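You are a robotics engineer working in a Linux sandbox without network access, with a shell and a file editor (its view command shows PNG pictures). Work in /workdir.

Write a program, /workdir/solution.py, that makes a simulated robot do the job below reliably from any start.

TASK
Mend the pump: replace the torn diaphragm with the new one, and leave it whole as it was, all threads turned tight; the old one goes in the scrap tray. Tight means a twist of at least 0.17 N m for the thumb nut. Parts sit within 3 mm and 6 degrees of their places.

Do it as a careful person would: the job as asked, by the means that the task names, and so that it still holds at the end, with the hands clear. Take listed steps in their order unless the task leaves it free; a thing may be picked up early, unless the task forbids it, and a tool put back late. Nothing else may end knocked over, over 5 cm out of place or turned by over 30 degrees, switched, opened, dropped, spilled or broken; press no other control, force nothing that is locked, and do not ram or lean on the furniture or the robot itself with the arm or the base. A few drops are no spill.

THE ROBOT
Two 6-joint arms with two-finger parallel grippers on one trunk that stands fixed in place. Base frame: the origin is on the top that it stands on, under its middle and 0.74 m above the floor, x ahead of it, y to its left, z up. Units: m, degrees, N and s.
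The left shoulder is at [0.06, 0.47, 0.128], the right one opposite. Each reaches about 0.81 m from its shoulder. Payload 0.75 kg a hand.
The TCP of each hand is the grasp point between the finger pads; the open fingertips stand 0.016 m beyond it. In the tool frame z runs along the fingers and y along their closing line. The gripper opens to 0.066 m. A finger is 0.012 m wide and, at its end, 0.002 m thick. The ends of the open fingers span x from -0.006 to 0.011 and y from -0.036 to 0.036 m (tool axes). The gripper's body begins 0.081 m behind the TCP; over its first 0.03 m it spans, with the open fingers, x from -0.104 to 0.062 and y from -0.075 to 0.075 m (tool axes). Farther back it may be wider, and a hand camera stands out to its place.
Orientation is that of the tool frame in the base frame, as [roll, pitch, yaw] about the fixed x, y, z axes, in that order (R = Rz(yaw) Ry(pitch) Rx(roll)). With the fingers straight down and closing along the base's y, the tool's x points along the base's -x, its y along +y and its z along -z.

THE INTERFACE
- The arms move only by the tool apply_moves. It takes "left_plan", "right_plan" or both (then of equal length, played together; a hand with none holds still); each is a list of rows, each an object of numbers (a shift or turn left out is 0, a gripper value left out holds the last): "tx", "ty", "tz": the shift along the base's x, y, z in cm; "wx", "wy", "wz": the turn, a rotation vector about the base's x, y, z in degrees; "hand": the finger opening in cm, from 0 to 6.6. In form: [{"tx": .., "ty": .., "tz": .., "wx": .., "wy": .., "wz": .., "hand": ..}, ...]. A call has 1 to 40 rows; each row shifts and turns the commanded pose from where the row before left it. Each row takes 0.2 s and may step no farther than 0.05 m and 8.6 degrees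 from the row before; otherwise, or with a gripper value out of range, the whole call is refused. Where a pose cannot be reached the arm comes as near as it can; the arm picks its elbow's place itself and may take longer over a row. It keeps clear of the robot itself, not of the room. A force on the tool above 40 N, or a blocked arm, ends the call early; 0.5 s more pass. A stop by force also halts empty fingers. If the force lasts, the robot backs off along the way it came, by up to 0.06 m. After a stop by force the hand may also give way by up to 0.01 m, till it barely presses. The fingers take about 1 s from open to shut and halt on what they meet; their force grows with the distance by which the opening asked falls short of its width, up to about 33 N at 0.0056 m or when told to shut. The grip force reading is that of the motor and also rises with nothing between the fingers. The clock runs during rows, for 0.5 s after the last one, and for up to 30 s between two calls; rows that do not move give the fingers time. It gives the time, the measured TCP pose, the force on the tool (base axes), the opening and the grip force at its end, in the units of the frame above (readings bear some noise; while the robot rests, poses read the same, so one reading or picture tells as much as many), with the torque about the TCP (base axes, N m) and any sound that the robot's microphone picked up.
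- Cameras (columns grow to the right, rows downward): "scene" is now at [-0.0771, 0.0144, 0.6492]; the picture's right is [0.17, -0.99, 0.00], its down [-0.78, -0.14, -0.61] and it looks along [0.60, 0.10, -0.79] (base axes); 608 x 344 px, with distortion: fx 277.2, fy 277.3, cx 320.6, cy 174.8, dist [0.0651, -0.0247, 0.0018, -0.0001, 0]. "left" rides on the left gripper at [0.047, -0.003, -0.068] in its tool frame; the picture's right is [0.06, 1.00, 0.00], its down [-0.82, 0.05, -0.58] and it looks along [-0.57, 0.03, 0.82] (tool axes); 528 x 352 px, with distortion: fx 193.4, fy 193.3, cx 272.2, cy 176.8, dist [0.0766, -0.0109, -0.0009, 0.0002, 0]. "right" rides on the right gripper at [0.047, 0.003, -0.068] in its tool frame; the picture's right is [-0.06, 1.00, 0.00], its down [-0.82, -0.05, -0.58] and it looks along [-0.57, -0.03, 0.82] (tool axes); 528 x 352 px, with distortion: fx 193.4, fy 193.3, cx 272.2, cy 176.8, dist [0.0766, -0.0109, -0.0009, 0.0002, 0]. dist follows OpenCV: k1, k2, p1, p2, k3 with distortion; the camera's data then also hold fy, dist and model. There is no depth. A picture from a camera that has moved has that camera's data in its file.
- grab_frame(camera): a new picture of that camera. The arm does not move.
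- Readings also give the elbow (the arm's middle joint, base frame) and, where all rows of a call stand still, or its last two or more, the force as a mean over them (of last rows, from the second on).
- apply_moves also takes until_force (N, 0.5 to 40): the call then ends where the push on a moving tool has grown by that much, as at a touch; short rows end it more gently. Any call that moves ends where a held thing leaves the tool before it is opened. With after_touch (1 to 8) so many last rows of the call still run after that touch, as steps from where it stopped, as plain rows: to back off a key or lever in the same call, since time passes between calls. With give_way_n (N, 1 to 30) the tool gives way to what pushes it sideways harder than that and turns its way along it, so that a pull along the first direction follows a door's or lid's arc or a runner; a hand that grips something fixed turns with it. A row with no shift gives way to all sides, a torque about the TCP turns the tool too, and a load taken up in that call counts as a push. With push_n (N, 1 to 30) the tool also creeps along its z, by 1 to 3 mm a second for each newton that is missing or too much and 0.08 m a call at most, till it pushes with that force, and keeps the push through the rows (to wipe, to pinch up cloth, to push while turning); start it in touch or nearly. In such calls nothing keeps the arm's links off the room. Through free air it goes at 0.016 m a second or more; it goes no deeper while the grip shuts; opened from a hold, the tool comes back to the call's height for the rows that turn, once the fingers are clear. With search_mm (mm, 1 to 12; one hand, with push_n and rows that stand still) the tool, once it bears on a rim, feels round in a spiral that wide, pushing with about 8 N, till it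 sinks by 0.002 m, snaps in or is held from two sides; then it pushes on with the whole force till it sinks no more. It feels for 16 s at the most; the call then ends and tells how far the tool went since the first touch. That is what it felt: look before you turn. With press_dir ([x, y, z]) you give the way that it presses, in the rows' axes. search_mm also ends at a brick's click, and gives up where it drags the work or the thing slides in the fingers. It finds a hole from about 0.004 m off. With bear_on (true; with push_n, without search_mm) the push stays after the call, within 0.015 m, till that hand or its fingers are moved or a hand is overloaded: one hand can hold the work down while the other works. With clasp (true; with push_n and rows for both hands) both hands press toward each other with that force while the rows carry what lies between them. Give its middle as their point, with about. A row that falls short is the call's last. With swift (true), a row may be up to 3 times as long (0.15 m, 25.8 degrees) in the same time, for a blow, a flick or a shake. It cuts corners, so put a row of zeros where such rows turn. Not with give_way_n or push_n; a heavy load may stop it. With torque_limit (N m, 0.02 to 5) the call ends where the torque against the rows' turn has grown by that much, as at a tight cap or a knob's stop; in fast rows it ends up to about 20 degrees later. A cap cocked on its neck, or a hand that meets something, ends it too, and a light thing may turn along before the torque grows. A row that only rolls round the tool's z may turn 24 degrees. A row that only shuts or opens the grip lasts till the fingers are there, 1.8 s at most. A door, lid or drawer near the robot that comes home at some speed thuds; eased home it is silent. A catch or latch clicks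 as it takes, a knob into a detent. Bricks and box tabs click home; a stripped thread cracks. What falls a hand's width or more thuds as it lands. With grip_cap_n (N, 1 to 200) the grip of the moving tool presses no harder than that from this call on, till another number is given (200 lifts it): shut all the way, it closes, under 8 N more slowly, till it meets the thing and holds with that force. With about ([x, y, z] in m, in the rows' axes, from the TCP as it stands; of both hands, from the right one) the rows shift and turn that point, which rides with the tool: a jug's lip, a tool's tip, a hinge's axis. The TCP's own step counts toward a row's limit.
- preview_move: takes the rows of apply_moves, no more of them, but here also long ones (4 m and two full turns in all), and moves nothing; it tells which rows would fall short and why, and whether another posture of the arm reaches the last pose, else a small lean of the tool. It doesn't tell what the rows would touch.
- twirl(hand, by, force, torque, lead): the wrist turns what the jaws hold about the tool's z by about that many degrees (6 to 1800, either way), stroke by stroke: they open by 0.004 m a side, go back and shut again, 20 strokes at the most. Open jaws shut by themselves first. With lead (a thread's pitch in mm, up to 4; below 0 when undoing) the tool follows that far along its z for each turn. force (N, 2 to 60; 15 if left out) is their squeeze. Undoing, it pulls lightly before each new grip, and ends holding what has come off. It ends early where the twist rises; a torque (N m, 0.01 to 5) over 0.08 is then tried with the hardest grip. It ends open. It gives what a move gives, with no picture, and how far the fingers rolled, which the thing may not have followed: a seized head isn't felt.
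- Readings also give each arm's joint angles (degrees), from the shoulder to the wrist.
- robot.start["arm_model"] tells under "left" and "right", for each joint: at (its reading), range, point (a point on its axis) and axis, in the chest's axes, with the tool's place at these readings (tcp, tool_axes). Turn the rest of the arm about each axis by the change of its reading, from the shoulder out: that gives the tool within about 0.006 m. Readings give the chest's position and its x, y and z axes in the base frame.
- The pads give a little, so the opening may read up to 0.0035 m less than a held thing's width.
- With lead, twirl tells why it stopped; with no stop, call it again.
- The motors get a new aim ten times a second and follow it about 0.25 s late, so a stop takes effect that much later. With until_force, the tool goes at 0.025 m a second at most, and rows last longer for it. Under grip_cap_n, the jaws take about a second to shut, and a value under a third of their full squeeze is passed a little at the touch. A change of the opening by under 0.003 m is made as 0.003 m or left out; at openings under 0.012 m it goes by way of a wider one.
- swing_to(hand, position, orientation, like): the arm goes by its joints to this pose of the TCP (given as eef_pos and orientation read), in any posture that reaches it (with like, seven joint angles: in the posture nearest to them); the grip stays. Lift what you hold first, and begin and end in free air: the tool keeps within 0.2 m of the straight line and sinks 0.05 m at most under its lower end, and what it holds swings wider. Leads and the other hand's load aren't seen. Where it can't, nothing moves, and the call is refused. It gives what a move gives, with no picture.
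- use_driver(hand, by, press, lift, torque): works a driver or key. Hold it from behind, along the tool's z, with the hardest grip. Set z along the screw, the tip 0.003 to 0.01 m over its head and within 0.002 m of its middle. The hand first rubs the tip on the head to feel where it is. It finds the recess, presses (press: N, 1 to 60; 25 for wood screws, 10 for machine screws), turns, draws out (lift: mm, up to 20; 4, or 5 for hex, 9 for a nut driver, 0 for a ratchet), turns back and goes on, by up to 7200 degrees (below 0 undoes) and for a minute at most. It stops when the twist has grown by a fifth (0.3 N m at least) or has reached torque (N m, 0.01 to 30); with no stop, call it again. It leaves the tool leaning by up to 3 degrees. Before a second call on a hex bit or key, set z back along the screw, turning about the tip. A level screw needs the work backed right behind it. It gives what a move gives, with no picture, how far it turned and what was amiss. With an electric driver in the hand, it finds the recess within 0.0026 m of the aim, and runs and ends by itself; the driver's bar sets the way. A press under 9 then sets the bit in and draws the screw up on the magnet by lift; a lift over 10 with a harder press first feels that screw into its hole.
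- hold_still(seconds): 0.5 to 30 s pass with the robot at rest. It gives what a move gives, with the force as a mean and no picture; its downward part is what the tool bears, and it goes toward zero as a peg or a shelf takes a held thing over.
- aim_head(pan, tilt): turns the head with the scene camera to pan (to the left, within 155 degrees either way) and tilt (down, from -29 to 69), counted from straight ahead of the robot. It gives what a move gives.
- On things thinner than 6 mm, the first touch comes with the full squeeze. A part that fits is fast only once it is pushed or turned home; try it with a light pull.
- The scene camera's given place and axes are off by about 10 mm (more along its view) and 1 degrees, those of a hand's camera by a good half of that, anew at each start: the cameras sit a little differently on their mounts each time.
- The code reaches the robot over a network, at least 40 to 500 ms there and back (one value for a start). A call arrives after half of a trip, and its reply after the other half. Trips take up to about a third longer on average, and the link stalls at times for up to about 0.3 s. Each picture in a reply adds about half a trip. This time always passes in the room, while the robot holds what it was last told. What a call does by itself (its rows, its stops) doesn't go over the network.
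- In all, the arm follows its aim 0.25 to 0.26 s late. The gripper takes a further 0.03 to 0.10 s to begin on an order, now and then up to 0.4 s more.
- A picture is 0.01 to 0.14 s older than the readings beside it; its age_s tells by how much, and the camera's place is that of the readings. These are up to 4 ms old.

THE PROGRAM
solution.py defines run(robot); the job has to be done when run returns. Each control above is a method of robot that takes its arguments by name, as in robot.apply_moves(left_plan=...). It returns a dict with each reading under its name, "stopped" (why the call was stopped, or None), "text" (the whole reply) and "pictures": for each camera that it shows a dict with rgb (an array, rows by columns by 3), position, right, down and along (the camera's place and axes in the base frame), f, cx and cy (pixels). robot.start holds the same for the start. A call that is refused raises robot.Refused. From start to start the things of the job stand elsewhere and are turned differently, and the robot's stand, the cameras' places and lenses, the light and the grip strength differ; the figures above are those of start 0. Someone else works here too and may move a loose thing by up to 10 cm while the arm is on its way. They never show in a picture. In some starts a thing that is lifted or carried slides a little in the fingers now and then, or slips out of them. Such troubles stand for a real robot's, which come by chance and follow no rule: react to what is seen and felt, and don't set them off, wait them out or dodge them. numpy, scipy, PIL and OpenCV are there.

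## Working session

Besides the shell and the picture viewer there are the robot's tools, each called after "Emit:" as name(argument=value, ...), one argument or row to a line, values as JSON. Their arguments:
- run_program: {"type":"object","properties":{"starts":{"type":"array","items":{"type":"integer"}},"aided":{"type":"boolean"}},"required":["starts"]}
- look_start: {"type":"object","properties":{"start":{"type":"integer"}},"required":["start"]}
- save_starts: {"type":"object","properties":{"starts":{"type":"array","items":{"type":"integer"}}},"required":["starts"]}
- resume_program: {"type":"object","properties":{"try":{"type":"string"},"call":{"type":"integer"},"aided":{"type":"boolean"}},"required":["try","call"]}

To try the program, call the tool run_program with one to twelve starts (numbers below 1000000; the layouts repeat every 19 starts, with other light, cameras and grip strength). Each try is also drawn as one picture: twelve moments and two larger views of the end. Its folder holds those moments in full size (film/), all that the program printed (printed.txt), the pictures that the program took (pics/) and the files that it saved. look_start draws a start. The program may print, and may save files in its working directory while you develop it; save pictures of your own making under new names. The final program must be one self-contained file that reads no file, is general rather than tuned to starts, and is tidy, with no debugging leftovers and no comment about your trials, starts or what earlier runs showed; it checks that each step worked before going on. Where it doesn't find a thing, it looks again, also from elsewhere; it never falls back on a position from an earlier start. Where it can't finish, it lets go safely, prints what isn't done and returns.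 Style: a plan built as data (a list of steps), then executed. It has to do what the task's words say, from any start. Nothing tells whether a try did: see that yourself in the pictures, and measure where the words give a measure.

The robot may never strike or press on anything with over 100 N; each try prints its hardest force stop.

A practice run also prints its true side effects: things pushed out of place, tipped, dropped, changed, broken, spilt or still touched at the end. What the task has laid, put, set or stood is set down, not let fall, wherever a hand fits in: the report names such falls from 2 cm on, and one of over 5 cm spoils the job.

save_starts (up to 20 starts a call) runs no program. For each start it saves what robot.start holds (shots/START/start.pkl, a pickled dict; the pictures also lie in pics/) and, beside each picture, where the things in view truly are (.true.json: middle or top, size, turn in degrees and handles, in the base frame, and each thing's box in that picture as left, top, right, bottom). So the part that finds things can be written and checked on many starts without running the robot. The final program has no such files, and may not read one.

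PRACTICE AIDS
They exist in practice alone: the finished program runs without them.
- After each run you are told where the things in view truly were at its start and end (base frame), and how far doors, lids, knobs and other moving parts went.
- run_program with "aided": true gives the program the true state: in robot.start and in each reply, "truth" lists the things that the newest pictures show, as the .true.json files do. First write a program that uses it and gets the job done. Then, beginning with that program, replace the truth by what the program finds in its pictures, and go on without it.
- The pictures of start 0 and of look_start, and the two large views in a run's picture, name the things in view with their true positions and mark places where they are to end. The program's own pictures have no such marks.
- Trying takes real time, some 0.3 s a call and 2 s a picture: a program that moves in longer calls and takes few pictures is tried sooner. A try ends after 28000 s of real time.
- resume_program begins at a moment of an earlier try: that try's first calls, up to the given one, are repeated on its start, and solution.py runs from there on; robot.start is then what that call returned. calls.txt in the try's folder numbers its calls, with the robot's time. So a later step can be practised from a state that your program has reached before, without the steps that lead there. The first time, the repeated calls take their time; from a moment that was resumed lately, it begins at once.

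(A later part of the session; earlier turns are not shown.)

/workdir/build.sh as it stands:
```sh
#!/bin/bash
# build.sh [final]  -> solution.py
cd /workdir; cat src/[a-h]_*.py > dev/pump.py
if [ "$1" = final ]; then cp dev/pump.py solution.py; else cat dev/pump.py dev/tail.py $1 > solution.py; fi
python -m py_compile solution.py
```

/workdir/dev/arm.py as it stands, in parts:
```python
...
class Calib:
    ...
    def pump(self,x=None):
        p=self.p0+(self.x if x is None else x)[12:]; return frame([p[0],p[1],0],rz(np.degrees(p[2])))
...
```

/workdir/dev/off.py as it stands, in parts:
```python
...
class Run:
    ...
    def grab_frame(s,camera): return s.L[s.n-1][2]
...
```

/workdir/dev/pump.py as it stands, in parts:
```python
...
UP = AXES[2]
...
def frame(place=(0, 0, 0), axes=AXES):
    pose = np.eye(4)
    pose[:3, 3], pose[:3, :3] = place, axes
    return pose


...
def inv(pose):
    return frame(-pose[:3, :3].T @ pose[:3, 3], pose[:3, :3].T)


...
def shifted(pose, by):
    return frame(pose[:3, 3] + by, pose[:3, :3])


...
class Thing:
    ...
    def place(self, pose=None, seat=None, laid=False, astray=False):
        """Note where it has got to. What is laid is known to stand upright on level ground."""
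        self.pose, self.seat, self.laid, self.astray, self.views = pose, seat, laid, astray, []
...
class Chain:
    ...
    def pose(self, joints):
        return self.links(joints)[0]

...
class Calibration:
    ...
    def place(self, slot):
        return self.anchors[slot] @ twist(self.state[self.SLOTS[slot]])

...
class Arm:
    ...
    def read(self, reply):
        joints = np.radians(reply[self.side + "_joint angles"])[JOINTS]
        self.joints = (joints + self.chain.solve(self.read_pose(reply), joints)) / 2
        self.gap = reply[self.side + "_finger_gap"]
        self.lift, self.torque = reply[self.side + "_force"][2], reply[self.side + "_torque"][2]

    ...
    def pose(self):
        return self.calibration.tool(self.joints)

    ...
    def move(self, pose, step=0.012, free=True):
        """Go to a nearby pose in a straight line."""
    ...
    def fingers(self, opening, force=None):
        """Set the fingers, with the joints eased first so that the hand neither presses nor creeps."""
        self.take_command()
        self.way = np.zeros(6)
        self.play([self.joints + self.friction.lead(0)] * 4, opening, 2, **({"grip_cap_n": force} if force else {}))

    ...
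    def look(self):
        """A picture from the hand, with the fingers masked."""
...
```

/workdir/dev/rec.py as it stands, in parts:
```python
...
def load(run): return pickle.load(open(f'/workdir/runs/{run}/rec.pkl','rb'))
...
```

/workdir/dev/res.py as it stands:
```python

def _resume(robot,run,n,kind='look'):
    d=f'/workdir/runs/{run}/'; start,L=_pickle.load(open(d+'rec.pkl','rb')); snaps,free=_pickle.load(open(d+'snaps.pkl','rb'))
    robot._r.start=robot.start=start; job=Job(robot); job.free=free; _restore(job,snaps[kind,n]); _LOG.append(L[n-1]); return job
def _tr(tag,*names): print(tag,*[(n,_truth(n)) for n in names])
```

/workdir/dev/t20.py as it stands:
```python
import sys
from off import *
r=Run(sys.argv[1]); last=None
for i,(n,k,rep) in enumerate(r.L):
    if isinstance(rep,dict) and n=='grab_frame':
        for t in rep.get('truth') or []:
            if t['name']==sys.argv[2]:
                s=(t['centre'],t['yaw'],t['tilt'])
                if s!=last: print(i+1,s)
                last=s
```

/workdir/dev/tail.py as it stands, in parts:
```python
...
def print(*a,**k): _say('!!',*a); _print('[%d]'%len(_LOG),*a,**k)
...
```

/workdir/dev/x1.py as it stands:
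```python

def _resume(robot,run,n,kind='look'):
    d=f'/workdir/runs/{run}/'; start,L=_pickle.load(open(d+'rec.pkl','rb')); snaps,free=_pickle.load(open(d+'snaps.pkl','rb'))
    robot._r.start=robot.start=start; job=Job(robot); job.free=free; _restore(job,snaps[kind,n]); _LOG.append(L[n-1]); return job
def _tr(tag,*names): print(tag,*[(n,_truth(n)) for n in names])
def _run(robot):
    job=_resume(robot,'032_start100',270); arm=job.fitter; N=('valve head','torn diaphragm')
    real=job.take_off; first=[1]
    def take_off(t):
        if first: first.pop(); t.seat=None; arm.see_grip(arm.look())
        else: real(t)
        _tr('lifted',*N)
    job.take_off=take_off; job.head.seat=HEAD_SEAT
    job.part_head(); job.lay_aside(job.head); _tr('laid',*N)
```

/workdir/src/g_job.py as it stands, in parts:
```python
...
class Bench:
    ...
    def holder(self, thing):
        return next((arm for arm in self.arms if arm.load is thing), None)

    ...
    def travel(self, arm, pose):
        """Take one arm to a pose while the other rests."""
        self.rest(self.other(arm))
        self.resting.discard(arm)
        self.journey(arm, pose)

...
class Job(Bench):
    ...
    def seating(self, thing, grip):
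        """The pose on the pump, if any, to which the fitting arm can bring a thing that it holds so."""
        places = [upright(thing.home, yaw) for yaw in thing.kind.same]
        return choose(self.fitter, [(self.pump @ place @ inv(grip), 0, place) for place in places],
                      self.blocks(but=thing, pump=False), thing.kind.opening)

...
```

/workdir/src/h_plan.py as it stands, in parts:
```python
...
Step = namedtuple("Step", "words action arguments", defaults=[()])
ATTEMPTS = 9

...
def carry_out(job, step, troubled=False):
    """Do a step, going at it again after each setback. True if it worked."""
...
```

Emit:
resume_program(
  try="032_start100",
  call=270,
  aided=true,
)

```text
start 100: the program ran to its end; ended at 544 s after 64 calls; force stops 0; side effects: none; picture: runs/036_start100/film.png
truly, at the start (base frame, m): new diaphragm middle [0.061, 0.242, 0.006], turned -70.0 degrees; valve head middle [0.131, 0.046, 0.124], turned -135.0 degrees; thumb nut middle [0.131, 0.072, 0.146], turned -135.0 degrees; thumb nut middle [0.131, 0.02, 0.146], turned -135.0 degrees; torn diaphragm middle [0.131, 0.046, 0.104], turned -135.0 degrees; mend scrap top [0.06, -0.184, 0.004], turned -103.0 degrees; repair leaflet middle [0.432, 0.177, 0.133], turned -137.0 degrees
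truly, at the end (base frame, m): new diaphragm middle [0.061, 0.242, 0.006], turned -70.0 degrees; valve head middle [0.301, 0.455, 0.014], turned -179.0 degrees; thumb nut middle [0.203, 0.224, 0.009], turned -21.0 degrees; thumb nut middle [0.302, 0.315, 0.009], turned -169.0 degrees; torn diaphragm middle [0.13, 0.046, 0.104], turned -135.0 degrees; mend scrap top [0.06, -0.184, 0.004], turned -103.0 degrees; repair leaflet middle [0.432, 0.177, 0.133], turned -137.0 degrees
[2] lifted ('valve head', [([0.131, 0.046, 0.178], -135.0, 0)]) ('torn diaphragm', [([0.131, 0.046, 0.158], -135.0, 0)])
[51] lifted ('valve head', [([0.131, 0.045, 0.181], -135.0, 0)]) ('torn diaphragm', [([0.13, 0.046, 0.104], -135.0, 0)])
[65] laid ('valve head', [([0.301, 0.455, 0.014], -179.0, 0)]) ('torn diaphragm', [([0.13, 0.046, 0.104], -135.0, 0)])
calls 65 real 63 s {'grab_frame': 7, 'apply_moves': 53} cpu 4
```

```bash
cd /workdir/dev; python t20.py 032_start102 'torn diaphragm'; awk '$1>=308 && $1<=330' ../runs/032_start102/trace.txt | cut -c1-170; python t20.py 031_start7 'torn diaphragm';  python t20.py 031_start5 'valve head'; python t20.py 031_start8 'valve head'; echo; python t20.py 032_start111 'thumb nut' | awk '$1>195 && $1<260' | grep -v '0.146\]'
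```

```text
4 ([0.09, -0.075, 0.104], 90.0, 0)
300 ([0.09, -0.073, 0.17], 90.0, 0)
303 ([0.258, 0.003, 0.049], 61.0, 0)
313 ([0.26, 0.002, 0.006], 61.0, 0)
319 ([0.203, -0.078, 0.006], 62.0, 0)
342 ([0.202, -0.078, 0.044], 62.0, 0)
344 ([0.254, 0.033, 0.19], -29.0, 1)
346 ([0.135, 0.136, 0.066], 78.0, 0)
355 ([0.136, 0.134, 0.01], 78.0, 0)
 310     lower [ 0.7 -0.  12.5  0.1 -0.1  0.2] F[-0.7 -5.1 16.9]
 313       fit#27 q0.94 [-0.1 -0.1 -0.7 -0.   0.1  0.4]
 313     track torn diaphragm [260.8  -0.1  -0.5] y60.4 l0.0 [2.58, 0.05]
 313 > take_up torn diaphragm left
 313 > sight left torn diaphragm
 313     route right [array([ 302., -466.,  334.])]
 314     route left [array([233.,  47., 110.])]
 316       search 0.99 [256.3  -0.1   0. ] y60.0 l0.0 0.56 [151.3  73.4   0. ] y70.0 l0.0
 316       fit#28 q0.96 [ 0.6 -0.5  0.   1.5  1.1  0.4]
 316     track torn diaphragm [263.    0.    0.1] y60.0 l0.1 [1.79, 0.06]
 316     route left [array([261.,  -1.,  64.])]
 319       fit#29 q0.16 [-3.9  2.4 -0.1 -0.1 -0.5  0.2]
 319     track torn diaphragm None None
 319       search 0.99 [204.5 -79.5   0. ] y60.0 l0.0 0.20 [198.5 -22.5   0. ] y50.0 l0.0
 319       fit#30 q0.90 [ 0.3 -0.9 -1.  -0.4 -0.5  1.4]
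 319     track torn diaphragm [203.9 -80.5  -0.1] y61.4 l0.1 [2.07, 0.04]
 319 !! put the torn diaphragm in the scrap tray: the torn diaphragm does not lie as it did
 319 > recover
 321 > scrap torn diaphragm
 321 > fetch torn diaphragm left
 321 > take_up torn diaphragm left
 321 > sight left torn diaphragm
 321     route left [array([201., -25., 110.])]
 323       search 0.99 [203.9 -80.5   0. ] y60.0 l0.0 0.54 [133.4 -35.5   0. ] y70.0 l0.0
 323       fit#31 q0.89 [-0.5 -0.8 -0.7  0.1  0.   1.6]
 323     track torn diaphragm [204.3 -81.3  -0.4] y61.5 l0.0 [1.63, 0.05]
 323     route left [array([198., -59., 140.]), array([204., -81.,  64.])]
 327       fit#32 q0.96 [ 1.1  0.3 -0.3  0.3  0.2  0.2]
 327     track torn diaphragm [204.5 -79.   -0.1] y61.9 l0.1 [2.98, 0.09]
 330     settle [ 0.1  0.1  0.4 -0.5 -0.   0.1]
4 ([0.09, -0.075, 0.104], 90.0, 0)
301 ([0.09, -0.076, 0.172], 90.0, 0)
304 ([0.25, 0.004, 0.05], 60.0, 0)
312 ([0.249, 0.002, 0.006], 60.0, 0)
318 ([0.194, -0.039, 0.006], 60.0, 0)
335 ([0.192, -0.039, 0.04], 60.0, 0)
337 ([0.202, -0.006, 0.188], -60.0, 1)
339 ([0.134, 0.133, 0.065], -102.0, 0)
347 ([0.134, 0.132, 0.01], -101.0, 0)
4 ([0.131, 0.046, 0.124], -135.0, 0)
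215 ([0.131, 0.047, 0.178], -135.0, 0)
218 ([0.302, 0.454, 0.06], 1.0, 0)
227 ([0.3, 0.455, 0.014], 0.0, 0)
389 ([0.378, 0.427, 0.014], 0.0, 0)
410 ([0.377, 0.427, 0.052], 0.0, 0)
415 ([0.131, 0.046, 0.182], -135.0, 1)
420 ([0.131, 0.046, 0.166], -135.0, 0)
434 ([0.131, 0.045, 0.124], -135.0, 0)
4 ([0.131, 0.046, 0.124], -135.0, 0)
282 ([0.13, 0.045, 0.177], -135.0, 0)
286 ([0.246, 0.322, 0.051], -29.0, 3)
297 ([0.246, 0.32, 0.014], -29.0, 0)
429 ([0.301, 0.287, 0.014], -30.0, 0)
451 ([0.301, 0.289, 0.052], -30.0, 1)
456 ([0.131, 0.047, 0.181], -135.0, 0)
464 ([0.13, 0.046, 0.166], -135.0, 1)
485 ([0.131, 0.046, 0.124], -135.0, 0)
729 ([0.13, 0.046, 0.124], -135.0, 0)

204 ([0.113, -0.213, 0.009], 136.0, 0)
204 ([0.072, -0.056, 0.177], 117.0, 0)
212 ([0.113, -0.213, 0.009], 136.0, 0)
212 ([0.238, -0.301, 0.009], -45.0, 0)
214 ([0.113, -0.213, 0.009], 136.0, 0)
214 ([0.238, -0.301, 0.009], -45.0, 0)
217 ([0.113, -0.213, 0.009], 136.0, 0)
217 ([0.238, -0.301, 0.009], -45.0, 0)
231 ([0.113, -0.213, 0.009], 136.0, 0)
231 ([0.238, -0.301, 0.009], -45.0, 0)
238 ([0.113, -0.213, 0.009], 136.0, 0)
238 ([0.24, -0.3, 0.009], -48.0, 0)
240 ([0.113, -0.213, 0.009], 136.0, 0)
240 ([0.24, -0.3, 0.009], -48.0, 0)
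243 ([0.113, -0.213, 0.009], 136.0, 0)
243 ([0.24, -0.3, 0.009], -48.0, 0)
255 ([0.113, -0.213, 0.009], 136.0, 0)
255 ([0.24, -0.3, 0.009], -48.0, 0)
258 ([0.113, -0.213, 0.009], 136.0, 0)
258 ([0.241, -0.301, 0.047], -47.0, 0)
```

```bash
cd /workdir/dev; cat > t25.py <<'E'
import sys,glob,pickle,os,re,numpy as np
np.set_printoptions(precision=0,suppress=True)
N={'nut':'thumb nut','head':'valve head','torn':'torn diaphragm','new':'new diaphragm'}
for d in sorted(glob.glob('/workdir/runs/'+sys.argv[1])):
    if not os.path.exists(d+'/trace.txt'): continue
    hits=re.findall(r'(\d+) !! .*: the (.*) slipped',open(d+'/trace.txt').read())
    if not hits: continue
    start,L=pickle.load(open(d+'/rec.pkl','rb'))
    for n,what in hits:
        n=int(n); name=[v for k,v in N.items() if k in what][0]; rep=L[n-1][2]; side='left' if 'left_plan' in L[n-1][1] else 'right'
        at=np.array(rep[side+'_eef_pos'])*1e3
        g=max(i for i in range(n) if 'grip_cap_n' in L[i][1]); p0=np.array(L[g][2][side+'_eef_pos'])*1e3
        land=None
        for nm,k,r in L[n:]:
            T=[t for t in r.get('truth') or [] if t['name']==name] if nm=='grab_frame' else []
            if T: t=min(T,key=lambda t:np.hypot(*(np.array(t['centre'][:2])*1e3-at[:2]))); land=(np.array(t['centre'])*1e3,t['tilt']); break
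        print(os.path.basename(d),n,what,'from',p0,'at',at,'landed',*land)
E
python t25.py '0[23]*'
```

```text
030_start23 297 torn diaphragm from [ 193. -131.  115.] at [ 194. -131.  148.] landed [ 188. -130.  104.] 0
031_start23 313 torn diaphragm from [284.  -3.  19.] at [267.  30. 190.] landed [272.  24.   6.] 0
031_start8 121 first nut from [135.  77. 160.] at [130. 214.  77.] landed [111. 217.  11.] 90
032_start100 200 second nut from [134.  17. 157.] at [133.  18. 182.] landed [131.  20. 151.] 0
032_start100 469 head from [303. 456.  26.] at [312. 459. 166.] landed [310. 452.  14.] 0
032_start107 474 first nut from [131. 247.  21.] at [133. 245.  63.] landed [124. 243.   9.] 0
032_start109 356 torn diaphragm from [ 240. -163.   20.] at [ 240. -162.   60.] landed [ 246. -169.    6.] 0
032_start111 207 second nut from [ 70. -64. 162.] at [ 230. -303.   62.] landed [ 238. -301.    9.] 0
032_start111 233 second nut from [ 237. -303.   20.] at [ 236. -302.   60.] landed [ 240. -300.    9.] 0
```

```bash
cd /workdir; grep -n 'shut_on.*torn\|shut_on.*head\|grip ' runs/032_start104/trace.txt | cut -c1-100 | sed -n 1,14p; cat dev/res.py - > dev/x1.py <<'E'
def _drop(job,thing,by):
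    arm=job.holder(thing); arm.move(shifted(arm.pose,np.array(by))); arm.load=None; thing.place(arm.pose@arm.grip,astray=True); arm.fingers(0.066)
    job.robot.hold_still(seconds=1); job.robot.grab_frame(camera='scene'); arm.look()
def _run(robot):
    job=_resume(robot,'032_start104',268); arm=job.fitter; t=job.torn; rng=np.random.default_rng(1)
    for k in range(10):
        a=rng.uniform(0,6.28); d=rng.uniform(0.004,0.06)
        _drop(job,t,(d*np.cos(a),d*np.sin(a),d*0.3)); _tr('dropped %.0f'%(d*1e3),'torn diaphragm')
        if not carry_out(job,Step('back',job.fetch,[t,arm]),True): break
        job.travel(arm,job.pump@frame(UP*0.169)@job.seating(t,arm.grip)@frame(-t.home)@inv(arm.grip))
E
sed -i 's/^ATTEMPTS = 9/ATTEMPTS = 9/' src/h_plan.py; echo 'ATTEMPTS=2' >> dev/x1.py; ./build.sh dev/x1.py
```

```text
81: 107     grip [-0.6  0.  17.9  0.   0.1 -0. ] gap 0.0231 square True world [136.3  67.9 164.6] y6
85: 111     grip [-0.6  0.  17.9  0.   0.1 -0. ] gap 0.0231 square True world [ 91.  230.7  44.8] y2
131: 197     grip [-0.3  0.1 17.   0.   0.4 -0. ] gap 0.0231 square True world [135.9 121.7 164.7] y
135: 200     grip [-0.2  0.1 17.   0.   0.4  0. ] gap 0.0231 square True world [349.1 130.7  44.4] y
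149: 226 > shut_on left head
151: 229     grip [  2.    0.1  27.2   0.2  -0.1 179.9] gap 0.0534 square True world [136.7  95.  16
155: 232     grip [  2.    0.1  27.3   0.5  -0.  180. ] gap 0.0534 square True world [448.8 218.7  4
171: 265 > shut_on left torn diaphragm
173: 268     grip [  2.1   0.   18.4   0.2  -0.2 -90.2] gap 0.0535 square True world [135.7  97.4 16
177: 271     grip [  2.1   0.   18.3   0.3  -0.2 -90.2] gap 0.0535 square True world [232.5 167.1 18
181: 273     grip [  2.2   0.   18.2   0.3  -0.2 -90.2] gap 0.0535 square True world [286.2 305.4  5
207: 300     grip [  2.    0.1  18.4   0.    0.  -90.2] gap 0.0535 square True world [218.4 174.   3
210: 304     grip [  1.9   0.   18.5   0.   -0.  -90.1] gap 0.0535 square True world [135.5  95.4 16
214: 306     grip [  1.9   0.   18.5   0.1  -0.  -90.2] gap 0.0535 square True world [135.6  95.2 15
```

Emit:
resume_program(
  try="032_start104",
  call=268,
  aided=true,
)

```text
start 104: the program crashed; ended at 468 s after 5 calls; force stops 0; side effects: mend torn was dropped, not set down; picture: runs/037_start104/film.png
truly, at the start (base frame, m): new diaphragm middle [0.234, 0.174, 0.006], turned -29.0 degrees; valve head middle [0.152, 0.095, 0.124], turned 45.0 degrees; thumb nut middle [0.152, 0.069, 0.146], turned 45.0 degrees; thumb nut middle [0.152, 0.122, 0.146], turned 45.0 degrees; torn diaphragm middle [0.152, 0.095, 0.104], turned 45.0 degrees; mend scrap top [0.303, 0.307, 0.004], turned 30.0 degrees; scrap tray middle [0.303, 0.307, 0.015], turned 30.0 degrees
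truly, at the end (base frame, m): new diaphragm middle [0.234, 0.174, 0.006], turned -29.0 degrees; valve head middle [0.466, 0.22, 0.014], turned 150.0 degrees; thumb nut middle [0.105, 0.23, 0.009], turned 44.0 degrees; torn diaphragm middle [0.053, 0.139, 0.006], turned -156.0 degrees; mend scrap top [0.303, 0.307, 0.004], turned 30.0 degrees; repair leaflet middle [-0.194, 0.082, 0.133], turned 54.0 degrees; scrap tray middle [0.303, 0.307, 0.015], turned 30.0 degrees
[6] dropped 57 ('torn diaphragm', [([0.053, 0.139, 0.006], -156.0, 0)])
calls 6 real 7 s {'apply_moves': 4, 'hold_still': 1, 'grab_frame': 1} cpu 2
Traceback (most recent call last):
  File "solution.py", line 1904, in run
    try: _run(_Rec(robot))
         ~~~~^^^^^^^^^^^^^
  File "solution.py", line 1922, in _run
    if not carry_out(job,Step('back',job.fetch,[t,arm]),True): break
           ~~~~~~~~~^^^^^^^^^^^^^^^^^^^^^^^^^^^^^^^^^^^^^^^^^
  File "solution.py", line 1851, in g
    if before: before(*a,**k)
               ~~~~~~^^^^^^^^
TypeError: <lambda>() takes 2 positional arguments but 3 were given
```

```bash
cd /workdir; sed -i 's/\[t,arm\]),True)/[t,arm]),troubled=True)/' dev/x1.py; ./build.sh dev/x1.py
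```

```text
(no output)
```

Emit:
resume_program(
  try="032_start104",
  call=268,
  aided=true,
)

```text
start 104: the program ran to its end; ended at 663 s after 95 calls; force stops 0; side effects: mend torn was dropped, not set down; picture: runs/038_start104/film.png
truly, at the start (base frame, m): new diaphragm middle [0.234, 0.174, 0.006], turned -29.0 degrees; valve head middle [0.152, 0.095, 0.124], turned 45.0 degrees; thumb nut middle [0.152, 0.069, 0.146], turned 45.0 degrees; thumb nut middle [0.152, 0.122, 0.146], turned 45.0 degrees; torn diaphragm middle [0.152, 0.095, 0.104], turned 45.0 degrees; mend scrap top [0.303, 0.307, 0.004], turned 30.0 degrees; scrap tray middle [0.303, 0.307, 0.015], turned 30.0 degrees
truly, at the end (base frame, m): valve head middle [0.466, 0.22, 0.014], turned 150.0 degrees; thumb nut middle [0.365, 0.13, 0.009], turned -48.0 degrees
[6] dropped 57 ('torn diaphragm', [([0.005, 0.164, 0.017], 54.0, 155)])
[41] back: the torn diaphragm is not where it was
[96] back: the torn diaphragm is not to be seen
calls 96 real 139 s {'apply_moves': 86, 'hold_still': 1, 'grab_frame': 22, 'aim_head': 11} cpu 20
```

```bash
cd /workdir/dev; cat > t26.py <<'E'
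import sys,pickle,numpy as np,cv2
start,L=pickle.load(open(f'/workdir/runs/{sys.argv[1]}/rec.pkl','rb')); ims=[]
for i,(n,k,r) in enumerate(L):
    if n=='grab_frame' and k['camera']!='scene':
        p=r['pictures'][k['camera']]
        for t in r.get('truth') or []:
            if t['name']==sys.argv[2]:
                v=np.array(t['centre'])-p['position']; z=v@p['along']
                if z>0.02:
                    x,y=p['f']*(v@p['right'])/z+p['cx'],p['f']*(v@p['down'])/z+p['cy']
                    if 20<x<508 and 20<y<330:
                        im=cv2.resize(cv2.getRectSubPix(p['rgb'][...,::-1].copy(),(130,130),(x,y)),None,fx=3,fy=3,interpolation=cv2.INTER_CUBIC); cv2.putText(im,'%d t%d'%(i+1,t['tilt']),(5,20),0,.7,(0,255,255),2); ims.append((z,im))
ims=[im for z,im in sorted(ims,key=lambda a:a[0])[:4]]
cv2.imwrite('/workdir/pics/v.png',np.hstack(ims))
E
python t26.py 038_start104 'torn diaphragm'
```

```text
(no output)
```

View /workdir/pics/v.png

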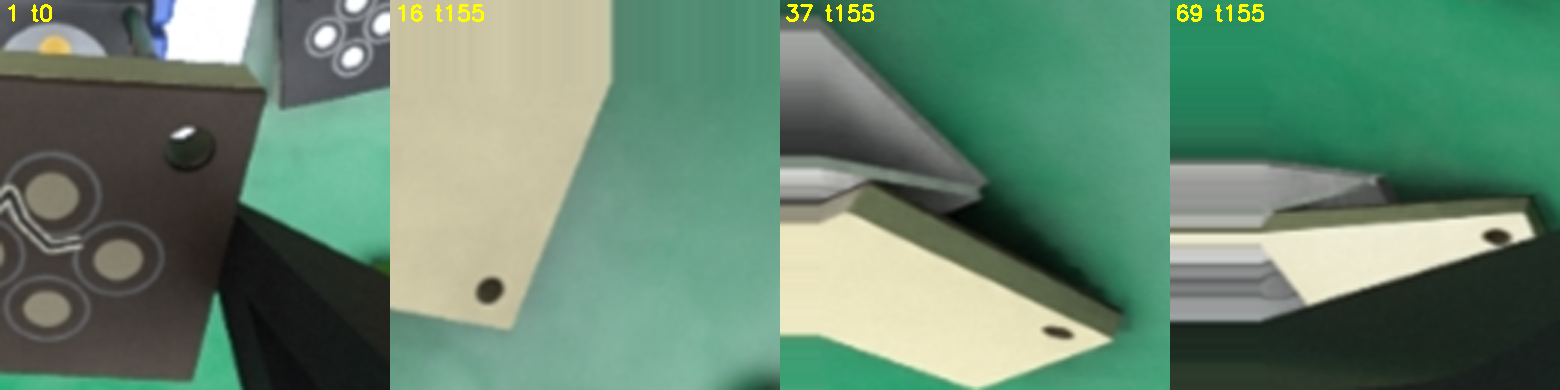

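```bash
cd /workdir; ./build.sh; tail -3 solution.py | cut -c1-80
```

```text
        if not _os.environ.get('REPLAY'):
            open('trace.txt','w').write('\n'.join(_OUT)+'\n'); _pickle.dump((rob
        _print('calls',len(_LOG),'real %.0f s'%(_time.time()-t),{k:round(v) for 
```

Emit:
run_program(
  starts=[112,113,114,115,116,117,118,119,120,121,122,123],
  aided=true,
)

```text
start 112: the program ran to its end; ended at 1711 s after 947 calls; force stops 1, the hardest at 64 N; side effects: none; picture: runs/039_start112/film.png
truly, at the start (base frame, m): new diaphragm middle [0.159, -0.031, 0.006], turned -47.0 degrees; valve head middle [0.36, -0.075, 0.124], turned -90.0 degrees; thumb nut middle [0.342, -0.056, 0.146], turned -90.0 degrees; thumb nut middle [0.379, -0.093, 0.146], turned -90.0 degrees; torn diaphragm middle [0.36, -0.075, 0.104], turned -90.0 degrees; mend scrap top [0.254, -0.308, 0.004], turned -110.0 degrees; scrap tray middle [0.254, -0.308, 0.015], turned -110.0 degrees; spare switch box middle [0.51, 0.693, 0.016], turned -92.0 degrees; spare switch box middle [0.51, 0.759, 0.016], turned -86.0 degrees
truly, at the end (base frame, m): new diaphragm middle [0.36, -0.076, 0.104], turned -90.0 degrees; valve head middle [0.36, -0.076, 0.124], turned -90.0 degrees; thumb nut middle [0.342, -0.056, 0.147], turned -29.0 degrees; thumb nut middle [0.379, -0.093, 0.147], turned -67.0 degrees; torn diaphragm middle [0.257, -0.306, 0.01], turned -20.0 degrees; mend scrap top [0.254, -0.308, 0.004], turned -110.0 degrees; scrap tray middle [0.254, -0.308, 0.015], turned -110.0 degrees
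[129] take the first nut off: the first nut slipped out of the fingers
[305] lay the head aside: the head slipped out of the fingers
[617] put the first nut on and run it down: the right arm was stopped: stopped in row 8 (right hand): the force on the tool passed its limit at 64 N (the readings are from after the stop); the commanded pose is now the measured one
[675] put the second nut on and run it down: the second nut slipped out of the fingers
[699] put the second nut on and run it down: the second nut slipped out of the fingers
[920] tighten the second nut: row 1 steps farther than a row can; nothing moved
[947] The pump is mended.
calls 947 real 1210 s {'aim_head': 11, 'grab_frame': 87, 'swing_to': 8, 'apply_moves': 1061} cpu 41

start 113: the program ran to its end; ended at 1386 s after 713 calls; force stops 0; side effects: none; picture: runs/039_start113/film.png
truly, at the start (base frame, m): new diaphragm middle [0.233, -0.119, 0.006], turned -122.0 degrees; valve head middle [0.117, 0.06, 0.124], turned 45.0 degrees; thumb nut middle [0.117, 0.034, 0.146], turned 45.0 degrees; thumb nut middle [0.117, 0.086, 0.146], turned 45.0 degrees; torn diaphragm middle [0.117, 0.06, 0.104], turned 45.0 degrees; mend scrap top [0.383, 0.136, 0.004], turned 68.0 degrees; scrap tray middle [0.383, 0.136, 0.015], turned 68.0 degrees
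truly, at the end (base frame, m): new diaphragm middle [0.116, 0.06, 0.104], turned -135.0 degrees; valve head middle [0.116, 0.06, 0.124], turned 45.0 degrees; thumb nut middle [0.117, 0.034, 0.146], turned -95.0 degrees; thumb nut middle [0.117, 0.086, 0.146], turned -88.0 degrees; torn diaphragm middle [0.382, 0.137, 0.01], turned 67.0 degrees; mend scrap top [0.383, 0.136, 0.004], turned 68.0 degrees
[713] The pump is mended.
calls 713 real 1047 s {'aim_head': 11, 'grab_frame': 75, 'swing_to': 5, 'apply_moves': 928} cpu 26

start 114: the program ran to its end; ended at 1347 s after 738 calls; force stops 0; side effects: none; picture: runs/039_start114/film.png
truly, at the start (base frame, m): new diaphragm middle [0.237, -0.078, 0.006], turned 163.0 degrees; valve head middle [0.152, 0.095, 0.124], turned 45.0 degrees; thumb nut middle [0.152, 0.069, 0.146], turned 45.0 degrees; thumb nut middle [0.152, 0.122, 0.146], turned 45.0 degrees; torn diaphragm middle [0.152, 0.095, 0.104], turned 45.0 degrees; mend scrap top [0.401, 0.158, 0.004], turned 76.0 degrees; scrap tray middle [0.401, 0.158, 0.015], turned 76.0 degrees
truly, at the end (base frame, m): new diaphragm middle [0.152, 0.096, 0.104], turned -135.0 degrees; valve head middle [0.152, 0.094, 0.124], turned 45.0 degrees; thumb nut middle [0.152, 0.069, 0.147], turned 96.0 degrees; thumb nut middle [0.152, 0.122, 0.147], turned -24.0 degrees; torn diaphragm middle [0.402, 0.158, 0.01], turned 75.0 degrees; mend scrap top [0.401, 0.158, 0.004], turned 76.0 degrees
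[738] The pump is mended.
calls 738 real 1067 s {'aim_head': 11, 'grab_frame': 82, 'swing_to': 4, 'apply_moves': 941} cpu 26

start 115: the program ran to its end; ended at 1570 s after 766 calls; force stops 0; side effects: none; picture: runs/039_start115/film.png
truly, at the start (base frame, m): new diaphragm middle [0.266, -0.128, 0.006], turned -29.0 degrees; valve head middle [0.152, 0.095, 0.124], turned 45.0 degrees; thumb nut middle [0.152, 0.069, 0.146], turned 45.0 degrees; thumb nut middle [0.152, 0.122, 0.146], turned 45.0 degrees; torn diaphragm middle [0.152, 0.095, 0.104], turned 45.0 degrees; mend scrap top [0.18, 0.277, 0.004], turned 15.0 degrees; scrap tray middle [0.18, 0.277, 0.015], turned 15.0 degrees
truly, at the end (base frame, m): new diaphragm middle [0.152, 0.095, 0.104], turned -135.0 degrees; valve head middle [0.152, 0.094, 0.124], turned 45.0 degrees; thumb nut middle [0.152, 0.069, 0.147], turned -20.0 degrees; thumb nut middle [0.152, 0.122, 0.147], turned -68.0 degrees; torn diaphragm middle [0.178, 0.276, 0.01], turned 16.0 degrees; mend scrap top [0.18, 0.277, 0.004], turned 15.0 degrees; scrap tray middle [0.18, 0.277, 0.015], turned 15.0 degrees
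[766] The pump is mended.
calls 766 real 1167 s {'aim_head': 12, 'grab_frame': 79, 'swing_to': 9, 'apply_moves': 1042} cpu 26

start 116: the program ran to its end; ended at 1353 s after 742 calls; force stops 0; side effects: none; picture: runs/039_start116/film.png
truly, at the start (base frame, m): new diaphragm middle [0.284, -0.072, 0.006], turned 11.0 degrees; valve head middle [0.152, 0.095, 0.124], turned 45.0 degrees; thumb nut middle [0.152, 0.069, 0.146], turned 45.0 degrees; thumb nut middle [0.152, 0.122, 0.146], turned 45.0 degrees; torn diaphragm middle [0.152, 0.095, 0.104], turned 45.0 degrees; mend scrap top [0.365, 0.251, 0.004], turned 26.0 degrees; scrap tray middle [0.365, 0.251, 0.015], turned 26.0 degrees
truly, at the end (base frame, m): new diaphragm middle [0.152, 0.095, 0.104], turned -135.0 degrees; valve head middle [0.152, 0.096, 0.124], turned 45.0 degrees; thumb nut middle [0.152, 0.069, 0.147], turned -14.0 degrees; thumb nut middle [0.152, 0.122, 0.147], turned -62.0 degrees; torn diaphragm middle [0.365, 0.248, 0.01], turned 28.0 degrees; mend scrap top [0.365, 0.251, 0.004], turned 26.0 degrees; scrap tray middle [0.365, 0.251, 0.015], turned 26.0 degrees
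[742] The pump is mended.
calls 742 real 1044 s {'aim_head': 11, 'grab_frame': 70, 'swing_to': 5, 'apply_moves': 931} cpu 26

start 117: the program ran to its end; ended at 1280 s after 756 calls; force stops 0; side effects: none; picture: runs/039_start117/film.png
truly, at the start (base frame, m): new diaphragm middle [0.104, 0.146, 0.006], turned 156.0 degrees; valve head middle [0.131, 0.046, 0.124], turned -135.0 degrees; thumb nut middle [0.131, 0.072, 0.146], turned -135.0 degrees; thumb nut middle [0.131, 0.02, 0.146], turned -135.0 degrees; torn diaphragm middle [0.131, 0.046, 0.104], turned -135.0 degrees; mend scrap top [0.084, -0.127, 0.004], turned -164.0 degrees; repair leaflet middle [0.441, 0.163, 0.133], turned -149.0 degrees
truly, at the end (base frame, m): new diaphragm middle [0.131, 0.046, 0.104], turned 44.0 degrees; valve head middle [0.131, 0.046, 0.124], turned -136.0 degrees; thumb nut middle [0.131, 0.072, 0.147], turned 141.0 degrees; thumb nut middle [0.131, 0.02, 0.147], turned -164.0 degrees; torn diaphragm middle [0.088, -0.128, 0.01], turned -74.0 degrees; mend scrap top [0.084, -0.127, 0.004], turned -164.0 degrees; repair leaflet middle [0.441, 0.163, 0.133], turned -149.0 degrees
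[695] tighten the first nut: the first nut is not tight yet
[756] The pump is mended.
calls 756 real 1022 s {'aim_head': 10, 'grab_frame': 58, 'swing_to': 5, 'apply_moves': 905} cpu 42

start 118: the program ran to its end; ended at 735 s after 322 calls; force stops 0; side effects: none; picture: runs/039_start118/film.png
truly, at the start (base frame, m): new diaphragm middle [0.432, -0.063, 0.006], turned 51.0 degrees; valve head middle [0.187, -0.131, 0.124], turned 135.0 degrees; thumb nut middle [0.214, -0.131, 0.146], turned 135.0 degrees; thumb nut middle [0.161, -0.131, 0.146], turned 135.0 degrees; torn diaphragm middle [0.187, -0.131, 0.104], turned 135.0 degrees; mend scrap top [0.138, 0.117, 0.004], turned 171.0 degrees; repair leaflet middle [0.381, -0.464, 0.133], turned 133.0 degrees
truly, at the end (base frame, m): new diaphragm middle [0.432, -0.063, 0.006], turned 51.0 degrees; valve head middle [0.358, -0.204, 0.014], turned -91.0 degrees; thumb nut middle [0.1, -0.234, 0.009], turned 138.0 degrees; thumb nut middle [-0.029, -0.191, 0.009], turned 63.0 degrees; torn diaphragm middle [0.12, -0.014, 0.006], turned 120.0 degrees; mend scrap top [0.138, 0.117, 0.004], turned 171.0 degrees; repair leaflet middle [0.381, -0.464, 0.133], turned 133.0 degrees
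[306] put the torn diaphragm in the scrap tray: there is no clear place for the torn diaphragm
[307] put the torn diaphragm in the scrap tray: there is no clear place for the torn diaphragm
[307] put the torn diaphragm in the scrap tray: there is no clear place for the torn diaphragm
[307] put the torn diaphragm in the scrap tray: there is no clear place for the torn diaphragm
[307] put the torn diaphragm in the scrap tray: there is no clear place for the torn diaphragm
[307] put the torn diaphragm in the scrap tray: there is no clear place for the torn diaphragm
[307] put the torn diaphragm in the scrap tray: there is no clear place for the torn diaphragm
[307] put the torn diaphragm in the scrap tray: there is no clear place for the torn diaphragm
[307] put the torn diaphragm in the scrap tray: there is no clear place for the torn diaphragm
[322] Not done: put the torn diaphragm in the scrap tray; fit the new diaphragm; put the head back; put the first nut on and run it down; put the second nut on and run it down; tighten the first nut; tighten the second nut; take the hands clear
calls 322 real 736 s {'aim_head': 11, 'grab_frame': 33, 'swing_to': 2, 'apply_moves': 487} cpu 190

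start 119: the program ran to its end; ended at 1204 s after 732 calls; force stops 0; side effects: none; picture: runs/039_start119/film.png
truly, at the start (base frame, m): new diaphragm middle [0.061, 0.242, 0.006], turned -70.0 degrees; valve head middle [0.131, 0.046, 0.124], turned -135.0 degrees; thumb nut middle [0.131, 0.072, 0.146], turned -135.0 degrees; thumb nut middle [0.131, 0.02, 0.146], turned -135.0 degrees; torn diaphragm middle [0.131, 0.046, 0.104], turned -135.0 degrees; mend scrap top [0.06, -0.184, 0.004], turned -103.0 degrees; repair leaflet middle [0.432, 0.177, 0.133], turned -137.0 degrees
truly, at the end (base frame, m): new diaphragm middle [0.131, 0.046, 0.104], turned -135.0 degrees; valve head middle [0.132, 0.046, 0.124], turned -135.0 degrees; thumb nut middle [0.131, 0.072, 0.147], turned 95.0 degrees; thumb nut middle [0.131, 0.02, 0.147], turned 122.0 degrees; torn diaphragm middle [0.06, -0.183, 0.01], turned 166.0 degrees; mend scrap top [0.06, -0.183, 0.004], turned -103.0 degrees; repair leaflet middle [0.432, 0.177, 0.133], turned -137.0 degrees
[732] The pump is mended.
calls 732 real 980 s {'aim_head': 9, 'grab_frame': 58, 'swing_to': 3, 'apply_moves': 849} cpu 54

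start 120: the program ran to its end; ended at 1352 s after 757 calls; force stops 0; side effects: none; picture: runs/039_start120/film.png
truly, at the start (base frame, m): new diaphragm middle [0.114, -0.035, 0.006], turned 14.0 degrees; valve head middle [0.152, 0.095, 0.124], turned 45.0 degrees; thumb nut middle [0.152, 0.069, 0.146], turned 45.0 degrees; thumb nut middle [0.152, 0.122, 0.146], turned 45.0 degrees; torn diaphragm middle [0.152, 0.095, 0.104], turned 45.0 degrees; mend scrap top [0.263, 0.371, 0.004], turned 71.0 degrees; scrap tray middle [0.263, 0.371, 0.015], turned 71.0 degrees
truly, at the end (base frame, m): new diaphragm middle [0.153, 0.095, 0.104], turned 45.0 degrees; valve head middle [0.152, 0.095, 0.124], turned 45.0 degrees; thumb nut middle [0.152, 0.069, 0.147], turned -29.0 degrees; thumb nut middle [0.152, 0.122, 0.147], turned -145.0 degrees; torn diaphragm middle [0.263, 0.368, 0.01], turned 70.0 degrees; mend scrap top [0.263, 0.371, 0.004], turned 71.0 degrees; scrap tray middle [0.263, 0.371, 0.015], turned 71.0 degrees
[757] The pump is mended.
calls 757 real 1065 s {'aim_head': 11, 'grab_frame': 75, 'swing_to': 4, 'apply_moves': 947} cpu 25

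start 121: the program ran to its end; ended at 1340 s after 801 calls; force stops 0; side effects: none; picture: runs/039_start121/film.png
truly, at the start (base frame, m): new diaphragm middle [0.295, -0.285, 0.006], turned 62.0 degrees; valve head middle [0.09, -0.075, 0.124], turned 90.0 degrees; thumb nut middle [0.109, -0.093, 0.146], turned 90.0 degrees; thumb nut middle [0.072, -0.056, 0.146], turned 90.0 degrees; torn diaphragm middle [0.09, -0.075, 0.104], turned 90.0 degrees; mend scrap top [0.13, 0.137, 0.004], turned 78.0 degrees
truly, at the end (base frame, m): new diaphragm middle [0.089, -0.075, 0.104], turned 90.0 degrees; valve head middle [0.089, -0.075, 0.124], turned 90.0 degrees; thumb nut middle [0.108, -0.094, 0.147], turned 5.0 degrees; thumb nut middle [0.071, -0.057, 0.147], turned 20.0 degrees; torn diaphragm middle [0.136, 0.136, 0.01], turned 78.0 degrees; mend scrap top [0.13, 0.137, 0.004], turned 78.0 degrees
[316] put the torn diaphragm in the scrap tray: the torn diaphragm does not lie as it did
[801] The pump is mended.
calls 801 real 1033 s {'aim_head': 10, 'grab_frame': 66, 'swing_to': 4, 'apply_moves': 919} cpu 31

start 122: the program ran to its end; ended at 1184 s after 694 calls; force stops 0; side effects: none; picture: runs/039_start122/film.png
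truly, at the start (base frame, m): new diaphragm middle [0.004, 0.13, 0.006], turned -78.0 degrees; valve head middle [0.131, 0.046, 0.124], turned -135.0 degrees; thumb nut middle [0.131, 0.072, 0.146], turned -135.0 degrees; thumb nut middle [0.131, 0.02, 0.146], turned -135.0 degrees; torn diaphragm middle [0.131, 0.046, 0.104], turned -135.0 degrees; mend scrap top [0.051, -0.17, 0.004], turned -160.0 degrees; repair leaflet middle [0.509, 0.125, 0.133], turned -118.0 degrees
truly, at the end (base frame, m): new diaphragm middle [0.131, 0.046, 0.104], turned 45.0 degrees; valve head middle [0.131, 0.046, 0.124], turned -135.0 degrees; thumb nut middle [0.131, 0.072, 0.147], turned 124.0 degrees; thumb nut middle [0.131, 0.02, 0.147], turned 111.0 degrees; torn diaphragm middle [0.055, -0.175, 0.01], turned -71.0 degrees; mend scrap top [0.051, -0.17, 0.004], turned -160.0 degrees
[694] The pump is mended.
calls 694 real 931 s {'aim_head': 10, 'grab_frame': 64, 'swing_to': 4, 'apply_moves': 826} cpu 27

start 123: the program ran to its end; ended at 1410 s after 753 calls; force stops 0; side effects: none; picture: runs/039_start123/film.png
truly, at the start (base frame, m): new diaphragm middle [0.234, 0.174, 0.006], turned -29.0 degrees; valve head middle [0.152, 0.095, 0.124], turned 45.0 degrees; thumb nut middle [0.152, 0.069, 0.146], turned 45.0 degrees; thumb nut middle [0.152, 0.122, 0.146], turned 45.0 degrees; torn diaphragm middle [0.152, 0.095, 0.104], turned 45.0 degrees; mend scrap top [0.303, 0.307, 0.004], turned 30.0 degrees; scrap tray middle [0.303, 0.307, 0.015], turned 30.0 degrees
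truly, at the end (base frame, m): new diaphragm middle [0.152, 0.095, 0.104], turned -135.0 degrees; valve head middle [0.152, 0.096, 0.124], turned 45.0 degrees; thumb nut middle [0.152, 0.069, 0.147], turned -53.0 degrees; thumb nut middle [0.152, 0.122, 0.147], turned -118.0 degrees; torn diaphragm middle [0.301, 0.305, 0.01], turned 31.0 degrees; mend scrap top [0.303, 0.307, 0.004], turned 30.0 degrees; scrap tray middle [0.303, 0.307, 0.015], turned 30.0 degrees
[121] take the first nut off: the first nut slipped out of the fingers
[322] put the torn diaphragm in the scrap tray: the tray has been moved
[753] The pump is mended.
calls 753 real 1064 s {'aim_head': 11, 'grab_frame': 66, 'swing_to': 5, 'apply_moves': 953} cpu 27
```

```bash
cd /workdir; awk '$1>=560 && $1<=640' runs/039_start112/trace.txt | cut -c1-190 | grep -v settle | head -50; cd dev; python rec.py 039_start112 608 622 | cut -c1-220; echo; awk '$1>=905 && $1<=925' ../runs/039_start112/trace.txt | cut -c1-190 | head -30;  python rec.py 039_start112 915 921 | cut -c1-220
```

```text
 561     lower [-0.3  0.4  3.4  0.2 -0.1  0.1] F[ 1.7  2.1 11.1]
 562       fit#74 q0.98 [ 0.1  0.1  0.1 -0.  -0.2  0. ]
 562     grip [   2.2   -0.1   20.1   -0.5   -0.  -180. ] gap 0.0231 square True world [331.8 -45.6 141.8] y-118.6 l0.1
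 564 > check_seat first nut
 565       fit#75 q0.88 [-0.   0.2  0.1  0.   0.   0. ]
 565       fit#76 q0.86 [-0.  -0.   2.5  0.1 -0.1 -0. ]
 565     seated first nut True [-18.5 -18.5 143. ]
 565     route right [array([333., -70., 260.]), array([344., -53., 189.])]
 569       fit#77 q0.88 [-0.   0.7  0.2  0.1 -0.   0. ]
 578     lower [0.1 1.3 1.3 0.2 0.1 0. ] F[-0.3  0.1  1.8]
 582 > shut_on right first nut
 585     roll -143 Mz 0.05 F[ 3.7  5.2 -0.1] gap 0.0224 True
 590 > shut_on right first nut
 593     roll -144 Mz -0.01 F[2.  5.  2.9] gap 0.0231 True
 597 > shut_on right first nut
 600     roll -144 Mz 0.0 F[1.6 1.8 0.3] gap 0.0234 True
 604 > shut_on right first nut
 607     roll -144 Mz 0.02 F[ 3.6  5.2 -0.1] gap 0.0225 True
 612 > shut_on right first nut
 615     roll -144 Mz 0.01 F[ 2.4  3.9 -0.7] gap 0.0229 True
 617    STOPPED apply_moves stopped in row 8 (right hand): the force on the tool passed its limit at 64 N (the readings are from after the stop); the commanded pose is now the measured one
 617 !! put the first nut on and run it down: the right arm was stopped: stopped in row 8 (right hand): the force on the tool passed its limit at 64 N (the readings are from after the stop);
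 617 > recover
 620 > run_down first nut
 620 > fit first nut
 620     route right [array([319., -57., 210.]), array([319., -57., 210.]), array([344., -53., 189.])]
 625       fit#78 q0.62 [ 0.3  0.2 -0.2  0.  -0.  -0. ]
 635     lower [-0.   0.2  0.4  0.1  0.  -0.1] F[ 4.6  5.2 -0.2]
 635 > shut_on right first nut
 638     roll -144 Mz 0.04 F[ 1.2  0.9 -0.2] gap 0.0233 True
608 apply r  4 rows [0.3 1.2 3.9 0.8] 3.4000000000000004  t1110 [343.9 -53.1 157.9] F [1.  1.9 0.1] Mz 0.02 gap 0.0345 0.1 
609 apply r 13 rows [ -0.1   0.1  -0.  282.4]   t1113 [343.5 -54.2 156.8] F [-1.4 -2.  -2.4] Mz 0.04 gap 0.0345 0.0 
610 apply r  3 rows [ 2.7  0.9 -8.4 -5.1]   t1114 [344.6 -53.5 160.6] F [-2.9 -5.9 -1.6] Mz 0.03 gap 0.0345 0.0 
611 apply r  3 rows [ 0.4  1.  -1.2 -0.2]   t1116 [345.  -53.  160.5] F [-1.9 -2.5 -0.8] Mz -0.01 gap 0.0345 0.0 
612 apply r  3 rows [-0.9 -0.8 -0.9 -0. ]   t1117 [344.6 -52.9 160. ] F [-1.4 -1.4  0.1] Mz -0.02 gap 0.0345 0.0 
613 apply r  4 rows [-2.  -0.9  9.8  0.3] 0 {'grip_cap_n': 10} t1120 [344.1 -52.6 157.5] F [ 2.7  3.2 -0.3] Mz -0.02 gap 0.0231 8.4 
614 apply r  3 rows [-0.5 -0.9 -5.5  0.1]   t1122 [344.  -52.7 157.4] F [3.6 5.5 3.1] Mz 0.01 gap 0.0231 9.2 
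615 apply r 13 rows [   0.1   -0.1    0.  -278.8]  {'torque_limit': 0.07} t1125 [343.9 -53.5 154.4] F [ 2.4  3.9 -0.7] Mz 0.01 gap 0.0229 7.3 
616 apply r  4 rows [0.2 0.4 0.1 1. ] 3.4000000000000004  t1127 [342.8 -53.  153.7] F [1.4 4.  3.8] Mz -0.04 gap 0.0335 0.0 
617 apply r 13 rows [ -0.1   0.1  -0.  282.5]   t1129 [321.1 -61.6 152.7] F [-4.2 -1.3  0.2] Mz -0.06 gap 0.0331 0.0 stopped in row 8 (right hand): the force on the tool passed 
618 swing r   t1130 [319.9 -60.8 154. ] F [-1.  -1.   6.8] Mz -0.09 gap 0.0337 0.0 
619 apply r  4 rows [-1.   0.6  1.6 -0.6] 4.2  t1132 [317.6 -59.2 154.3] F [0.  2.6 2.1] Mz 0.02 gap 0.0415 0.1 
620 apply r 13 rows [-0.4  2.3 34.  -1.1]   t1136 [319.6 -57.  193.6] F [1.  1.5 1.1] Mz 0.0 gap 0.0417 0.0 
621 apply r  3 rows [-1.4 -2.8 30.6 -0. ]   t1138 [320.5 -55.1 207.4] F [3.9 5.7 2.2] Mz -0.05 gap 0.0417 0.1 
622 apply r 26 rows [ -1.2  -1.8   1.4 141.2]   t1144 [319.4 -59.4 210.2] F [3.9 6.2 3. ] Mz 0.0 gap 0.0417 0.2 

 906 > shut_on right first nut
 908     roll 24 Mz 0.12 F[1.3 2.9 0. ] gap 0.0225 True
 909     roll 22 Mz 0.17 F[1.8 2.8 0.2] gap 0.0225 True
 910     roll 20 Mz 0.17 F[ 1.1  2.3 -0.2] gap 0.0225 True
 911     roll 19 Mz 0.23 F[ 1.9  2.4 -0.6] gap 0.0225 True
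 912     roll 17 Mz 0.22 F[ 1.4  2.5 -0.6] gap 0.0225 True
 913     roll 15 Mz 0.25 F[2.7 4.6 1.5] gap 0.0225 True
 914     roll 13 Mz 0.3 F[2.6 5.1 1.7] gap 0.0225 True
 915     roll 11 Mz 0.33 F[2.6 4.2 1. ] gap 0.0225 True
 917 > check_seat first nut
 918       fit#118 q0.82 [ 0.3 -0.   0.  -0.  -0.   0. ]
 918       fit#119 q0.91 [ 0.2 -0.1 -2.4  0.1 -0.1  0. ]
 918     seated first nut True [-18.5 -18.5 138.1]
 918 STEP tighten the second nut
 918 > tighten second nut
 918     route right [array([ 369., -103.,  260.]), array([382., -88., 189.])]
 920 !! tighten the second nut: row 1 steps farther than a row can; nothing moved
 920 > recover
 922 > tighten second nut
 922     route right [array([382., -88., 189.])]
 925       fit#120 q0.82 [-0.1 -0.1 -0.2  0.   0.   0. ]
915 apply r  1 rows [ 0. -0.  0. -2.]   t1663 [344.7 -51.6 160.7] F [2.6 4.2 1. ] Mz 0.33 gap 0.0225 33.2 
916 apply r  4 rows [-0.7  0.4 -0.7  1.9] 4.2  t1665 [344.2 -51.8 158.2] F [2.2 5.4 1.1] Mz -0.03 gap 0.0415 0.1 
917 apply r  5 rows [ 0.3  0.8 21.9 -0.6]   t1667 [343.6 -53.3 191.1] F [-3.9 -4.3 -3.6] Mz -0.02 gap 0.0415 0.1 
918 picture {'camera': 'right'}
919 apply r  6 rows [ 21.1 -58.   92.6  12.7]   t1670 [ 369.  -104.6  264.2] F [ 0.3  1.  -1.2] Mz -0.02 gap 0.0415 0.1 
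920 apply_moves  6 rows [  14.4   22.6 -105.6    1.4]  REFUSED row 1 steps farther than a row can; nothing moved
921 swing r   t1671 [ 369.2 -105.   264.5] F [2.8 2.9 2.4] Mz 0.04 gap 0.0415 0.1 
```

```bash
cd /workdir; awk '$1>=285' runs/039_start118/trace.txt | cut -c1-190 | grep -v settle | awk '!s[$0]++' | head -50
```

```text
 296     lower [ 0.9 -1.   1.4 -0.2 -0.3 -0. ] F[-0.2  0.1  2.2]
 303       fit#24 q0.81 [-0.  -0.2 -0.3 -0.1 -0.   0. ]
 303 > shut_on right torn diaphragm
 306       fit#25 q0.81 [-0.  -0.2  0.4 -0.2  0.2 -0. ]
 306     grip [  2.6  -0.   18.3  -0.    0.3 -90. ] gap 0.0534 square True world [ 186.8 -126.   170.3] y135.3 l0.5
 306 > lay_down right left
 306 !! put the torn diaphragm in the scrap tray: there is no clear place for the torn diaphragm
 306 > recover
 307 > scrap torn diaphragm
 307 > fetch torn diaphragm left
 307 > lay_down right left
 307 !! put the torn diaphragm in the scrap tray: there is no clear place for the torn diaphragm
 307 > recover
 307 STEP set down what is held
 307 > lay_down right right
 307     route right [array([ 194., -129.,  260.]), array([128., -13.,  62.])]
 310       fit#26 q0.81 [ 0.  0.  0. -0.  0. -0.]
 310     grip [  2.6  -0.   18.3   0.    0.3 -89.9] gap 0.0534 square True world [122.  -12.3  40.4] y119.5 l0.2
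 310     covered green 0.000
 310 > set_down right
 316     lower [-0.4 -0.1 12.1 -0.1  0.1 -0.2] F[ 1.1 -0.3 13.6]
 319       fit#27 q0.96 [ 0.   2.2 -0.1  0.1  0.  -0. ]
 319     track torn diaphragm [117.8 -11.2  -0.1] y119.9 l0.0 [3.0, 0.04]
 319 STEP take the hands clear
 319 > recover
 320     route right [array([125., -13., 210.]), array([ 297., -476.,  335.])]
 322 !! Not done: put the torn diaphragm in the scrap tray; fit the new diaphragm; put the head back; put the first nut on and run it down; put the second nut on and run it down; tighten the
```

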